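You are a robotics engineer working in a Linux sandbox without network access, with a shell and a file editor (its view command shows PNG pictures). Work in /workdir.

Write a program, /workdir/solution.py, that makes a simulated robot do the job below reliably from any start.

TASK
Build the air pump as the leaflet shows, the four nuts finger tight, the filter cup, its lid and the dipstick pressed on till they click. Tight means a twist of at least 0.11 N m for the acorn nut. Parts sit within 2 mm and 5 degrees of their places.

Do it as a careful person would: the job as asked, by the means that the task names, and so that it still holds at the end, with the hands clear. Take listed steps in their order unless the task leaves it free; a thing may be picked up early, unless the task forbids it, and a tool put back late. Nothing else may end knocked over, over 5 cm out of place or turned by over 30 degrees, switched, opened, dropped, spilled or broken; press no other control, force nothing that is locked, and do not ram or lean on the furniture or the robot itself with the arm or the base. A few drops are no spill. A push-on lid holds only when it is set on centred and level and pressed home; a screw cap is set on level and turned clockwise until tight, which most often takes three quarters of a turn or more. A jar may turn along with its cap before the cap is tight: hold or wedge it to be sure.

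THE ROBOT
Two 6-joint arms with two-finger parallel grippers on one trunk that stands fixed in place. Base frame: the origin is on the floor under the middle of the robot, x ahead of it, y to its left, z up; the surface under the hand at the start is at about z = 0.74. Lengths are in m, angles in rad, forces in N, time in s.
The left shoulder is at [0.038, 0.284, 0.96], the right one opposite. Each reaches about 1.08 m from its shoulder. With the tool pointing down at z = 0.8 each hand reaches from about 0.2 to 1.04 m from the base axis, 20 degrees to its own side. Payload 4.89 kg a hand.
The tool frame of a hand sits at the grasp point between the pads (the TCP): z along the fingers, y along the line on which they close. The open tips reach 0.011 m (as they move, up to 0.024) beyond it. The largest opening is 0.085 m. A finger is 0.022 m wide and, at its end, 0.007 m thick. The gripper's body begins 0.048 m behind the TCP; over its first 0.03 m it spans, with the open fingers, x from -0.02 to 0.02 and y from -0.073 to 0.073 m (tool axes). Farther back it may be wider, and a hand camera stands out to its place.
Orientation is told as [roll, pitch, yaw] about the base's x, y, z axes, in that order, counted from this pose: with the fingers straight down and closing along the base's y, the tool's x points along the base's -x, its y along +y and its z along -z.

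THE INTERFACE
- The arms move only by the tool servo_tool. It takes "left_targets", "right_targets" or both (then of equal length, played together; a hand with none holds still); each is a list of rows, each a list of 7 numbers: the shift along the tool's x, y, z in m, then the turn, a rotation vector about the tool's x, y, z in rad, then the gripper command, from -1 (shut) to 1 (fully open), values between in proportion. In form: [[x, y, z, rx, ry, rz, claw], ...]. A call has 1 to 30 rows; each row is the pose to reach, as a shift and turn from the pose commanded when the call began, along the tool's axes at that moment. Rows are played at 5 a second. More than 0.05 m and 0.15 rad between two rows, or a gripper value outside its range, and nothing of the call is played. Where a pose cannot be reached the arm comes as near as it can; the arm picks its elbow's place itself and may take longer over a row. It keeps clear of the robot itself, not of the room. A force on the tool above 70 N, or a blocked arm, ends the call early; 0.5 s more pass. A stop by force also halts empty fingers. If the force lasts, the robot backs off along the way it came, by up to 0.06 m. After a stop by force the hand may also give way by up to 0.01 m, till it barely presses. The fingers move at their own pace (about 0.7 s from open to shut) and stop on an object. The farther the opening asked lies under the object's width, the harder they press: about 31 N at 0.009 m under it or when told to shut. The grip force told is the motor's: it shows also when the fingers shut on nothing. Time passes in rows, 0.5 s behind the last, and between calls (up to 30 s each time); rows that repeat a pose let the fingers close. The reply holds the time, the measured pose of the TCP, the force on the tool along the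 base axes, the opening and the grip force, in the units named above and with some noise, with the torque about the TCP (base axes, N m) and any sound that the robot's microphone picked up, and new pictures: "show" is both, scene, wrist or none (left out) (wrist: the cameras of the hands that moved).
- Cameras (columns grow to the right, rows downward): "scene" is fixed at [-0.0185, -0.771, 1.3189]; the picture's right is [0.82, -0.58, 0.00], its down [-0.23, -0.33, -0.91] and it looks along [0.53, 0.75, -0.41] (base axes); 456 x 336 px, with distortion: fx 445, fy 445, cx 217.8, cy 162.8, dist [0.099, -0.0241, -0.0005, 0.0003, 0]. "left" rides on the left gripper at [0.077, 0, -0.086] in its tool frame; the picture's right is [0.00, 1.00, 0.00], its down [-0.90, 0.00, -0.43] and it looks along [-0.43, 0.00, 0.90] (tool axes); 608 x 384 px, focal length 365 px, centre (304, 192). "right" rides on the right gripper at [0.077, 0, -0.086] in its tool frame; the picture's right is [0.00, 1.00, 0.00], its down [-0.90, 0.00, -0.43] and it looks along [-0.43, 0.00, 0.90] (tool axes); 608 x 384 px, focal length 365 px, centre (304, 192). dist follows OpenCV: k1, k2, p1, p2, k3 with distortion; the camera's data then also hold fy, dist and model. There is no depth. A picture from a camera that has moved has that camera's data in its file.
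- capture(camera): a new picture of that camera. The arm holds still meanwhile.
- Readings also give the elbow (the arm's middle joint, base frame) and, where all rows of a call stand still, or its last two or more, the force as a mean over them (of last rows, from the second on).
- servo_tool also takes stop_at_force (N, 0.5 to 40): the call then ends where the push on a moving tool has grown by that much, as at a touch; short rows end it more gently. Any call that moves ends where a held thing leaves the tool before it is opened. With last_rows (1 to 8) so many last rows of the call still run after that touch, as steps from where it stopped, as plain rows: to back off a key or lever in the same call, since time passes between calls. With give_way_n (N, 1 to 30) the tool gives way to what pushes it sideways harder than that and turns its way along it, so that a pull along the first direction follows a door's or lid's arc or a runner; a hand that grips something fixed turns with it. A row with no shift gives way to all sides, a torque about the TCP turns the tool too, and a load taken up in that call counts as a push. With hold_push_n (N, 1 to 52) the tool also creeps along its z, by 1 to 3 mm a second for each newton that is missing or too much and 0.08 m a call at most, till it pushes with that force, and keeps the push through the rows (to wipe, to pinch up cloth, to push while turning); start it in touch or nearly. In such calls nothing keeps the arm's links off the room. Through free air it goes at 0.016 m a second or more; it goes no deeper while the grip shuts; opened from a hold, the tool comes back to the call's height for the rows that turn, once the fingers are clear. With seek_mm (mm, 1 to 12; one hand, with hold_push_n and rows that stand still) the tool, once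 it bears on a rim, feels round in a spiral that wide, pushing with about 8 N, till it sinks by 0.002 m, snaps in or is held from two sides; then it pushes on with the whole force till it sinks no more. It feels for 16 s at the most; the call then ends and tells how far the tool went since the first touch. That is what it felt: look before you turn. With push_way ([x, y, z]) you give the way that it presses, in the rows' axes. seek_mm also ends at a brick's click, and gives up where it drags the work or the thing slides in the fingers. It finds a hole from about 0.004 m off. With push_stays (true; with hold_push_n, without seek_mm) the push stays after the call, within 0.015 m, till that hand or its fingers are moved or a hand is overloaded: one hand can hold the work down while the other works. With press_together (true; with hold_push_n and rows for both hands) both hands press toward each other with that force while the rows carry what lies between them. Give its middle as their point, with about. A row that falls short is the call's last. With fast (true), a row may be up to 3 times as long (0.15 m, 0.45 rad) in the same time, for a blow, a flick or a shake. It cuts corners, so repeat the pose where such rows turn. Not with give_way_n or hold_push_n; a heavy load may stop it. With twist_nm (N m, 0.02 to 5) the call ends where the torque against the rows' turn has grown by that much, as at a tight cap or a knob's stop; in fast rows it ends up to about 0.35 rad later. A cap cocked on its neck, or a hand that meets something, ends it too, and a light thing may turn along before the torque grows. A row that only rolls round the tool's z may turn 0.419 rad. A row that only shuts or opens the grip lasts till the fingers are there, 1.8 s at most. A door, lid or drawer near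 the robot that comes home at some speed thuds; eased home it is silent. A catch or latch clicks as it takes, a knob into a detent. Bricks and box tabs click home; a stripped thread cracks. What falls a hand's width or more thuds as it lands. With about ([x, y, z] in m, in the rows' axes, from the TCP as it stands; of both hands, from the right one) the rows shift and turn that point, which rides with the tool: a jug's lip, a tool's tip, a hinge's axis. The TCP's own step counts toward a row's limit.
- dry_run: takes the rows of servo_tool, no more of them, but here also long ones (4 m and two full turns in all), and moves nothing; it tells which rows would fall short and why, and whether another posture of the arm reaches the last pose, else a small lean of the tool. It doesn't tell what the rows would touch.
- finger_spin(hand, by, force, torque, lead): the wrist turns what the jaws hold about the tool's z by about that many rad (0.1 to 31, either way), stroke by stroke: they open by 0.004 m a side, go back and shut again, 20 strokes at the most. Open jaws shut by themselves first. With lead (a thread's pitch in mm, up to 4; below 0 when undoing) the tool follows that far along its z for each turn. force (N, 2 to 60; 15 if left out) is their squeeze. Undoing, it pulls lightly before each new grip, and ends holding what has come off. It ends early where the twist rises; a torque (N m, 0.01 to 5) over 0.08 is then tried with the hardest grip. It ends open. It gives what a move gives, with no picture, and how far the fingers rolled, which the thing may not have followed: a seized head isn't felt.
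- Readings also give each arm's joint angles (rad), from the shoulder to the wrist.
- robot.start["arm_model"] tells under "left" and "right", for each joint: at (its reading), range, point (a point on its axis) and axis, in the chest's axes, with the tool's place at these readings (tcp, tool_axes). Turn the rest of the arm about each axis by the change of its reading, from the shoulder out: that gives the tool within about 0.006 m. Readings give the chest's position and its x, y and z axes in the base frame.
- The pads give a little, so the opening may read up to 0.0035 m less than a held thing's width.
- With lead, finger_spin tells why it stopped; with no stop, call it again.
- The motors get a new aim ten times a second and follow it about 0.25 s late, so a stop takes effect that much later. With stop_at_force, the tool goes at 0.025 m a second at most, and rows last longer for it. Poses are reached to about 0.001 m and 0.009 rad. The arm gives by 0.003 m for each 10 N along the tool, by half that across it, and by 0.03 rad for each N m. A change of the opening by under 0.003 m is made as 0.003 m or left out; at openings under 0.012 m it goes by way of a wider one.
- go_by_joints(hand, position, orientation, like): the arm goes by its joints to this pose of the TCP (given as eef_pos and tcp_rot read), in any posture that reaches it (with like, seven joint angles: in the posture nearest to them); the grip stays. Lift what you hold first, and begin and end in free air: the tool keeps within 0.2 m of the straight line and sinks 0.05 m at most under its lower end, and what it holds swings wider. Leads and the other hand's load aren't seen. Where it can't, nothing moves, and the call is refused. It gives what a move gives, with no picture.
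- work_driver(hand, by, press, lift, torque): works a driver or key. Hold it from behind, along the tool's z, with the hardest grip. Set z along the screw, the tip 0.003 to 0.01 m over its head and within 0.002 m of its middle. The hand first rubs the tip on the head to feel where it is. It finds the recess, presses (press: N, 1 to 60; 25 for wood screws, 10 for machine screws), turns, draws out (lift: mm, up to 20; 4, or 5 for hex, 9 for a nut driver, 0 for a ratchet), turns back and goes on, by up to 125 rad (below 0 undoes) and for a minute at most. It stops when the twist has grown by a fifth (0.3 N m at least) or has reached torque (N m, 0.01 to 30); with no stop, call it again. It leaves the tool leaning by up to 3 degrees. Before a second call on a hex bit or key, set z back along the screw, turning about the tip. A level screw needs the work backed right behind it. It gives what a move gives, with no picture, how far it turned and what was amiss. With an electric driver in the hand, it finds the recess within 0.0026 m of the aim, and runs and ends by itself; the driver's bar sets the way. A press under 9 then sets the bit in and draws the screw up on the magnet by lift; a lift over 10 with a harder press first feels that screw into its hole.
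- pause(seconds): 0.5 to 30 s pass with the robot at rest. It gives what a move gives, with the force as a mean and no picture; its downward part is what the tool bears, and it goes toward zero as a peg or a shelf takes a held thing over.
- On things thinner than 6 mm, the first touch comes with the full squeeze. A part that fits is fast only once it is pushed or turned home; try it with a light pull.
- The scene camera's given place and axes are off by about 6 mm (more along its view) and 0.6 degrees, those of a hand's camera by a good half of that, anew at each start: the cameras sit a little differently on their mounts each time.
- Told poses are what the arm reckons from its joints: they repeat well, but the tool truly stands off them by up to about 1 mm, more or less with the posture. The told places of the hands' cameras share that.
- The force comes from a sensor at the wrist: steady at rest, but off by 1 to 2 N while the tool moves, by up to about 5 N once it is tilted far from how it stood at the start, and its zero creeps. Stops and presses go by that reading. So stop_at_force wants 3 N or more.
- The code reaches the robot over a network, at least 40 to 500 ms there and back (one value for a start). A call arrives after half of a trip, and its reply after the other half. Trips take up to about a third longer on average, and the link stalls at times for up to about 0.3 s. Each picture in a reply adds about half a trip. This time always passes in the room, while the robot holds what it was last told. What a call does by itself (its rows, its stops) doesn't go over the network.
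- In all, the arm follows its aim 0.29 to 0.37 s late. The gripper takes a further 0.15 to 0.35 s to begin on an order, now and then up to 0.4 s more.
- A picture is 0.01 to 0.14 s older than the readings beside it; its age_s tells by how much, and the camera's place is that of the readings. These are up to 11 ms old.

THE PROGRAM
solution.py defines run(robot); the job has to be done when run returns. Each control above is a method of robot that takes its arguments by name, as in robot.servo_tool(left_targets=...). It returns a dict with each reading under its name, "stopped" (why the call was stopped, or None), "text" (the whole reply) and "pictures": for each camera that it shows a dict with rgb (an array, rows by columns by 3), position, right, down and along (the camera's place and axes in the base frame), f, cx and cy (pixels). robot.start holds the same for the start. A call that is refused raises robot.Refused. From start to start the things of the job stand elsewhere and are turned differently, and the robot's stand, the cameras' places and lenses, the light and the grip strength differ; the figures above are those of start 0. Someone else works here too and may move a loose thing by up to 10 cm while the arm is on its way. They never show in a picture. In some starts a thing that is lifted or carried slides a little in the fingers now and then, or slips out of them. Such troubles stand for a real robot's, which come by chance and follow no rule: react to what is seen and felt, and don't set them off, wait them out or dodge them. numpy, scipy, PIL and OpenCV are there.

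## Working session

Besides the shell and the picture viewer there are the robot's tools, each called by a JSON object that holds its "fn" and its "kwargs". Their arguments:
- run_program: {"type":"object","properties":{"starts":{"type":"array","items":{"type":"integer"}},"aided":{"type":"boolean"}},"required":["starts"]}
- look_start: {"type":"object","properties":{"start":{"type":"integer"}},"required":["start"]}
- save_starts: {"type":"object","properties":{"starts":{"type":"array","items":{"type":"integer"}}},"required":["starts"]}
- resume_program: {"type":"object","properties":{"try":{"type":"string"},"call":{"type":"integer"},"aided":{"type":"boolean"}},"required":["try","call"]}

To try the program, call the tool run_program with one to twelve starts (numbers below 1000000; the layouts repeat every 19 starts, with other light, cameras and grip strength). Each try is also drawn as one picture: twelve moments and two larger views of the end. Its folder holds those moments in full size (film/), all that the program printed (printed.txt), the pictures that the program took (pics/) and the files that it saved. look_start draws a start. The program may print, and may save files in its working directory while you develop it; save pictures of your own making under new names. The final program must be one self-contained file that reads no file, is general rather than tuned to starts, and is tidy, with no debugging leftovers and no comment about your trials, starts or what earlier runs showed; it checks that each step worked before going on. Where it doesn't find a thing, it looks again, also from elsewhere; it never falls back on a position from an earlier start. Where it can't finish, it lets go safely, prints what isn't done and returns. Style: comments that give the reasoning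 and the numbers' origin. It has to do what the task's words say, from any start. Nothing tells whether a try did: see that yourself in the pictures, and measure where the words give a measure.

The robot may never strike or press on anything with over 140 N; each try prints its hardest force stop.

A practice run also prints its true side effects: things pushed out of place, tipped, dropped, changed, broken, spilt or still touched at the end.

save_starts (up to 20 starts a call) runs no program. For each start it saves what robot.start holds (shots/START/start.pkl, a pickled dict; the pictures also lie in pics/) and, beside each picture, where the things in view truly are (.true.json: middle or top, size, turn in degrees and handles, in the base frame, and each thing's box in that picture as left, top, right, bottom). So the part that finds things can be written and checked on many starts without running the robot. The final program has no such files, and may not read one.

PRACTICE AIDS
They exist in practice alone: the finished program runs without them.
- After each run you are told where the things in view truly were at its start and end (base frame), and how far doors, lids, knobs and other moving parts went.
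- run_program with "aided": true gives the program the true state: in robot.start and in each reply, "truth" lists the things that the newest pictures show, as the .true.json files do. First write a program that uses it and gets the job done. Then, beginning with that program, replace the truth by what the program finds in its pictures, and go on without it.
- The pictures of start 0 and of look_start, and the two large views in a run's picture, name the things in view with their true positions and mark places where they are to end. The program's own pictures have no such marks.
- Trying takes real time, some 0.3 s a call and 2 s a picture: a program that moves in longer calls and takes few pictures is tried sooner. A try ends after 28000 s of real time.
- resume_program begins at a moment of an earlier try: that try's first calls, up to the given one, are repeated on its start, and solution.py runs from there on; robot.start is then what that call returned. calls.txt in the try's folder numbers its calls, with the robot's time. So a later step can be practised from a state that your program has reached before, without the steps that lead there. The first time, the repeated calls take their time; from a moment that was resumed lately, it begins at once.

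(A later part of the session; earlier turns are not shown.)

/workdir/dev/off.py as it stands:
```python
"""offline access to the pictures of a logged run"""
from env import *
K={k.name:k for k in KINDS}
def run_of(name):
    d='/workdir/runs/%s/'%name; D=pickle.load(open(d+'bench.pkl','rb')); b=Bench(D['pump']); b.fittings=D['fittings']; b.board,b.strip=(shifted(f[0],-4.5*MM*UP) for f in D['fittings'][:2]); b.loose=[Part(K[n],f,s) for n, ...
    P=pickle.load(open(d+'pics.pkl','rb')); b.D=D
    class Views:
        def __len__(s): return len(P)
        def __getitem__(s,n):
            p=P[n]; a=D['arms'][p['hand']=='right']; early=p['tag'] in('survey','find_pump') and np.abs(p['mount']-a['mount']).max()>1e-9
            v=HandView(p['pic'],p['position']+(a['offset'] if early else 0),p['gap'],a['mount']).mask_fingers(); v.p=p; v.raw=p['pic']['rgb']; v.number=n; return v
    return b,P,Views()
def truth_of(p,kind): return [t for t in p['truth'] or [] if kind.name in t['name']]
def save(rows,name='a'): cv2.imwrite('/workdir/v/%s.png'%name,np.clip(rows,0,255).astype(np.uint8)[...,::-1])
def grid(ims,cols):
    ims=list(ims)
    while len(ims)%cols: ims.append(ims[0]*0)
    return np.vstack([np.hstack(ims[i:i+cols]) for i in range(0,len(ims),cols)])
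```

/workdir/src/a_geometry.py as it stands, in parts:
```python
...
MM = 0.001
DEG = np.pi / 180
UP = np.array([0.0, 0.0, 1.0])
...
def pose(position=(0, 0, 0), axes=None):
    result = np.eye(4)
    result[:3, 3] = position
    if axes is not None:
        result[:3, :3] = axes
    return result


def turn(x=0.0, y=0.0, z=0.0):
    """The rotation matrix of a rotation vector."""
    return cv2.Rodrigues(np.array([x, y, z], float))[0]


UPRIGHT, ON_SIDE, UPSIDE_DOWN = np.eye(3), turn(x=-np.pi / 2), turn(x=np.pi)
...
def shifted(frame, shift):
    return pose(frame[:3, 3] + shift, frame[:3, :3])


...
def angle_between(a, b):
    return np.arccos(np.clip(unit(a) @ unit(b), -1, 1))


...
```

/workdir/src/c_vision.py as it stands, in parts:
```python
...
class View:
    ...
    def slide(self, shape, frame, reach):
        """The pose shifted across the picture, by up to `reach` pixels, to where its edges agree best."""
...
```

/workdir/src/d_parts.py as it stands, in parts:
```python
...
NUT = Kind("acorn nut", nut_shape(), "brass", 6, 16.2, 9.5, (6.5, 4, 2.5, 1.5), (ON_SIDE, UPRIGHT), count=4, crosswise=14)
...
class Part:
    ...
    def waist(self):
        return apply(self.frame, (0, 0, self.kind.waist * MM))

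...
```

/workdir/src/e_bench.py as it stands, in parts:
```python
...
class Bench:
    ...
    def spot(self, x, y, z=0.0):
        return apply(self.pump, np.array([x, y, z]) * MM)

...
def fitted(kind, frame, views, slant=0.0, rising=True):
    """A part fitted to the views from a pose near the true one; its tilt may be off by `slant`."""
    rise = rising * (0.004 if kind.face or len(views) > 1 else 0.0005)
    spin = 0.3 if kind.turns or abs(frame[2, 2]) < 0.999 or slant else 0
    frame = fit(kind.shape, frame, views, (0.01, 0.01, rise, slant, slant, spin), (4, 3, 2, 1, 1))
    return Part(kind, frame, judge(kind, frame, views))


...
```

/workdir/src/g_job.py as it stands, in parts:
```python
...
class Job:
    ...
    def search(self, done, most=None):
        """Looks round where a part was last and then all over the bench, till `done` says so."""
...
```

View /workdir/v/a.png

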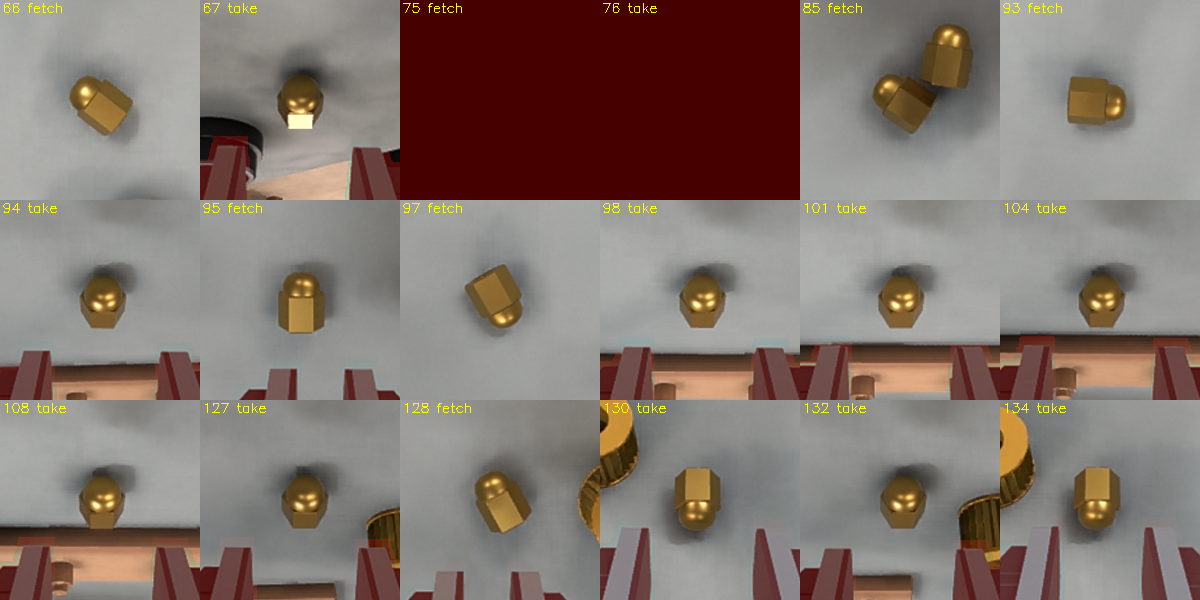

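```bash
cd /workdir/dev; cat > t46.py <<'E'
from off import *
import re
def pairs(r):
    b,P,V=run_of(r); L=open('/workdir/runs/%s/log.txt'%r).read().split('\n'); ups={}
    for l in L:
        m=re.search(r'update #(\d+) \[(.*?)\] yaw(\S+) tilt(\S+) score',l)
        if m: ups[int(m[1])]=(np.array(m[2].split(),float),float(m[3]),float(m[4]))
    for n,p in enumerate(P):
        if p['tag']=='take' and n-1 in ups and p['seat'][0]=='acorn nut' and ups[n-1][2]>45:
            v0,v1=V[n-1],V[n]; xyz,yaw,_=ups[n-1]
            f=pose(b.spot(*xyz),turn(z=yaw*DEG)@ON_SIDE)
            a=fitted(NUT,f,[v0],0,False); c=fitted(NUT,v1.slide(NUT.shape,a.frame,8),[v1],0,False); c=fitted(NUT,shifted(c.frame,(c.waist-v1.eye)*(a.waist[2]-c.waist[2])/(c.waist-v1.eye)[2]),[v1],0,False)
            d=fitted(NUT,a.frame,[v0,v1]); ax=a.frame[:3,:3]
            print(r[-3:],n,p['hand'][0],'slant %2.0f/%2.0f'%tuple(angle_between(v.eye-a.waist,UP)/DEG for v in (v0,v1)),'s0 %.2f s1 %.2f'%(a.score,c.score),'view1-view0 along %.1f across %.1f'%((c.waist-a.waist)@ax[:,2]/MM,(c.waist-a.waist)@ax[:,0]/MM),'| both: along %.1f dz %.1f score %.2f'%((d.waist-a.waist)@ax[:,2]/MM,(d.waist-a.waist)[2]/MM,d.score), 'bench %.1f'%(b.height/MM))
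for r in sys.argv[1:]: pairs(r)
E
OMP_NUM_THREADS=1 python3 t46.py 027_start168 027_start153 027_start169 023_start95 023_start98 023_start113
```

```text
168 67 r slant 10/63 s0 0.87 s1 0.75 view1-view0 along 1.0 across 1.1 | both: along 0.0 dz 0.2 score 0.59 bench 740.3
168 69 r slant  9/63 s0 0.80 s1 0.79 view1-view0 along 0.2 across 0.6 | both: along -0.0 dz -0.2 score 0.70 bench 740.3
168 76 r slant  9/63 s0 0.85 s1 0.78 view1-view0 along -0.3 across 1.3 | both: along -0.0 dz -0.1 score 0.58 bench 740.3
168 78 r slant  9/19 s0 0.85 s1 0.84 view1-view0 along -0.2 across 0.3 | both: along 0.0 dz -0.7 score 0.83 bench 740.3
168 81 r slant  9/63 s0 0.83 s1 0.80 view1-view0 along 0.0 across -0.4 | both: along -0.0 dz -0.0 score 0.77 bench 740.3
168 83 r slant  9/16 s0 0.85 s1 0.84 view1-view0 along 0.4 across 0.1 | both: along 0.0 dz -0.8 score 0.83 bench 740.3
168 87 l slant  9/62 s0 0.73 s1 0.58 view1-view0 along 0.8 across -0.1 | both: along -0.1 dz -0.4 score 0.67 bench 740.3
168 94 r slant  9/63 s0 0.80 s1 0.71 view1-view0 along 2.9 across 0.3 | both: along -0.1 dz -1.5 score 0.77 bench 740.3
168 98 r slant  8/63 s0 0.87 s1 0.72 view1-view0 along 3.3 across -0.0 | both: along 0.1 dz -1.4 score 0.79 bench 740.3
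168 101 r slant  9/63 s0 0.85 s1 0.70 view1-view0 along 2.1 across 0.6 | both: along -0.1 dz -0.7 score 0.66 bench 740.3
168 104 r slant  9/63 s0 0.87 s1 0.69 view1-view0 along 3.1 across 0.0 | both: along 0.1 dz -1.4 score 0.79 bench 740.3
168 108 r slant  9/63 s0 0.86 s1 0.68 view1-view0 along 1.4 across 0.2 | both: along -0.1 dz -0.8 score 0.78 bench 740.3
168 110 r slant 13/63 s0 0.86 s1 0.67 view1-view0 along 2.0 across 0.2 | both: along -0.2 dz -1.0 score 0.75 bench 740.3
168 112 r slant 13/15 s0 0.85 s1 0.79 view1-view0 along -0.5 across 0.3 | both: along 0.1 dz 1.1 score 0.77 bench 740.3
168 115 r slant  9/25 s0 0.75 s1 0.76 view1-view0 along 1.7 across 0.4 | both: along 0.2 dz -2.4 score 0.71 bench 740.3
168 124 r slant  9/63 s0 0.82 s1 0.76 view1-view0 along 1.1 across 0.3 | both: along 0.0 dz -0.4 score 0.74 bench 740.3
168 127 r slant  9/63 s0 0.85 s1 0.73 view1-view0 along 2.3 across 0.2 | both: along 0.1 dz -1.1 score 0.79 bench 740.3
168 130 r slant  9/25 s0 0.85 s1 0.80 view1-view0 along 0.2 across 0.7 | both: along 0.2 dz 0.6 score 0.71 bench 740.3
168 132 r slant  9/63 s0 0.85 s1 0.72 view1-view0 along 2.0 across 0.5 | both: along 0.1 dz -0.9 score 0.70 bench 740.3
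168 134 r slant 11/25 s0 0.88 s1 0.80 view1-view0 along 0.3 across 0.8 | both: along 0.2 dz 0.6 score 0.68 bench 740.3
168 136 r slant  9/25 s0 0.84 s1 0.82 view1-view0 along 1.5 across 0.6 | both: along 0.3 dz -2.2 score 0.72 bench 740.3
168 138 r slant  9/30 s0 0.86 s1 0.81 view1-view0 along 1.1 across 0.0 | both: along 0.2 dz -1.4 score 0.83 bench 740.3
168 141 r slant  9/63 s0 0.80 s1 0.75 view1-view0 along 0.0 across 0.5 | both: along 0.0 dz -0.0 score 0.71 bench 740.3
153 66 r slant  9/63 s0 0.77 s1 0.68 view1-view0 along 1.7 across 0.3 | both: along -0.1 dz -0.9 score 0.73 bench 740.2
153 73 r slant  9/28 s0 0.82 s1 0.80 view1-view0 along 0.1 across -0.1 | both: along 0.0 dz -0.1 score 0.81 bench 740.2
153 76 r slant 10/24 s0 0.83 s1 0.83 view1-view0 along 0.2 across 0.5 | both: along -0.3 dz -1.0 score 0.75 bench 740.2
153 83 r slant  9/42 s0 0.81 s1 0.85 view1-view0 along -0.1 across 0.5 | both: along -0.0 dz -0.4 score 0.83 bench 740.2
153 86 r slant 10/24 s0 0.88 s1 0.81 view1-view0 along 0.8 across 0.0 | both: along 0.1 dz -1.0 score 0.83 bench 740.2
153 93 r slant  9/29 s0 0.79 s1 0.82 view1-view0 along -0.2 across 0.7 | both: along -0.1 dz -1.0 score 0.81 bench 740.2
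153 96 r slant 10/63 s0 0.87 s1 0.77 view1-view0 along 1.9 across 0.2 | both: along 0.0 dz -0.9 score 0.80 bench 740.2
169 80 r slant  9/46 s0 0.71 s1 0.61 view1-view0 along -0.1 across -0.0 | both: along 0.1 dz -0.2 score 0.66 bench 740.2
169 83 r slant  9/63 s0 0.73 s1 0.68 view1-view0 along 0.8 across 0.1 | both: along 0.0 dz -0.4 score 0.70 bench 740.2
169 90 r slant  9/19 s0 0.72 s1 0.81 view1-view0 along -0.1 across 0.4 | both: along 0.2 dz -1.1 score 0.73 bench 740.2
169 93 r slant  9/63 s0 0.73 s1 0.65 view1-view0 along 1.4 across 0.3 | both: along 0.1 dz -0.6 score 0.69 bench 740.2
169 100 r slant  9/28 s0 0.80 s1 0.77 view1-view0 along 0.3 across -0.0 | both: along 0.0 dz 0.3 score 0.78 bench 740.2
169 103 r slant  9/63 s0 0.71 s1 0.63 view1-view0 along 1.8 across -0.0 | both: along 0.1 dz -0.8 score 0.68 bench 740.2
169 110 r slant 10/28 s0 0.73 s1 0.74 view1-view0 along 0.2 across -0.3 | both: along -0.3 dz -1.0 score 0.72 bench 740.2
169 113 r slant  9/63 s0 0.75 s1 0.64 view1-view0 along 1.5 across -0.2 | both: along -0.1 dz -0.7 score 0.69 bench 740.2
t95 79 l slant  9/66 s0 0.00 s1 0.19 view1-view0 along -3.1 across -2.8 | both: along 0.0 dz -0.4 score 0.08 bench 740.3
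t95 86 l slant 13/31 s0 0.00 s1 0.17 view1-view0 along -5.0 across -0.1 | both: along 0.3 dz 0.8 score 0.03 bench 740.3
t95 89 l slant  3/65 s0 0.00 s1 0.73 view1-view0 along -15.3 across -0.6 | both: along -0.1 dz -0.8 score 0.08 bench 740.3
t95 96 r slant 12/33 s0 0.00 s1 0.04 view1-view0 along -2.0 across 1.4 | both: along 0.5 dz -2.1 score 0.01 bench 740.3
t95 99 r slant 14/65 s0 0.01 s1 0.77 view1-view0 along -11.9 across -0.4 | both: along 0.9 dz 0.2 score 0.09 bench 740.3
t95 106 r slant  4/44 s0 0.00 s1 0.00 view1-view0 along 3.0 across -2.1 | both: along 0.7 dz -0.2 score 0.01 bench 740.3
t95 109 r slant  5/65 s0 0.00 s1 0.74 view1-view0 along -14.7 across 0.7 | both: along -0.0 dz -0.3 score 0.07 bench 740.3
t98 66 r slant  3/64 s0 0.01 s1 0.22 view1-view0 along -2.3 across 2.2 | both: along 0.0 dz -1.4 score 0.10 bench 740.7
t98 73 r slant  3/20 s0 0.00 s1 0.14 view1-view0 along -5.0 across 0.1 | both: along -0.2 dz -2.7 score 0.01 bench 740.7
t98 76 r slant  3/64 s0 0.01 s1 0.24 view1-view0 along -1.3 across 2.6 | both: along 0.1 dz -0.7 score 0.10 bench 740.7
t98 78 r slant  5/20 s0 0.00 s1 0.03 view1-view0 along -0.8 across 3.1 | both: along -0.0 dz -0.9 score 0.01 bench 740.7
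t98 81 r slant  3/64 s0 0.01 s1 0.82 view1-view0 along -14.5 across 0.2 | both: along -0.1 dz -0.9 score 0.08 bench 740.7
t98 88 r slant 12/15 s0 0.00 s1 0.00 view1-view0 along 0.7 across 0.3 | both: along -0.1 dz 4.6 score 0.01 bench 740.7
t98 91 r slant  9/64 s0 0.00 s1 0.78 view1-view0 along -14.3 across 1.2 | both: along 0.0 dz -0.9 score 0.07 bench 740.7
t98 100 r slant 10/64 s0 0.00 s1 0.22 view1-view0 along -2.2 across 2.0 | both: along 0.0 dz -1.1 score 0.09 bench 740.7
113 67 r slant  4/66 s0 0.00 s1 0.79 view1-view0 along -14.0 across 0.0 | both: along 0.0 dz -0.4 score 0.09 bench 739.8
113 74 r slant  7/22 s0 0.00 s1 0.14 view1-view0 along -5.1 across -0.1 | both: along 0.0 dz 0.9 score 0.02 bench 739.8
113 77 r slant  3/66 s0 0.00 s1 0.77 view1-view0 along -14.5 across 1.0 | both: along 0.2 dz -0.2 score 0.06 bench 739.8
113 84 r slant 15/31 s0 0.01 s1 0.11 view1-view0 along -0.7 across -0.7 | both: along 1.1 dz 0.4 score 0.03 bench 739.8
113 87 r slant  3/30 s0 0.00 s1 0.18 view1-view0 along -6.1 across -0.6 | both: along 0.0 dz -1.6 score 0.02 bench 739.8
113 89 r slant 15/41 s0 0.02 s1 0.00 view1-view0 along 2.3 across -3.0 | both: along 0.3 dz 0.0 score 0.01 bench 739.8
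113 92 r slant  4/66 s0 0.01 s1 0.62 view1-view0 along -13.6 across 0.4 | both: along 0.4 dz 0.1 score 0.07 bench 739.8
113 101 r slant 15/34 s0 0.01 s1 0.18 view1-view0 along -5.2 across 0.5 | both: along 0.3 dz -1.1 score 0.03 bench 739.8
113 104 r slant  3/30 s0 0.00 s1 0.04 view1-view0 along -1.6 across -0.6 | both: along 0.2 dz -1.2 score 0.01 bench 739.8
```

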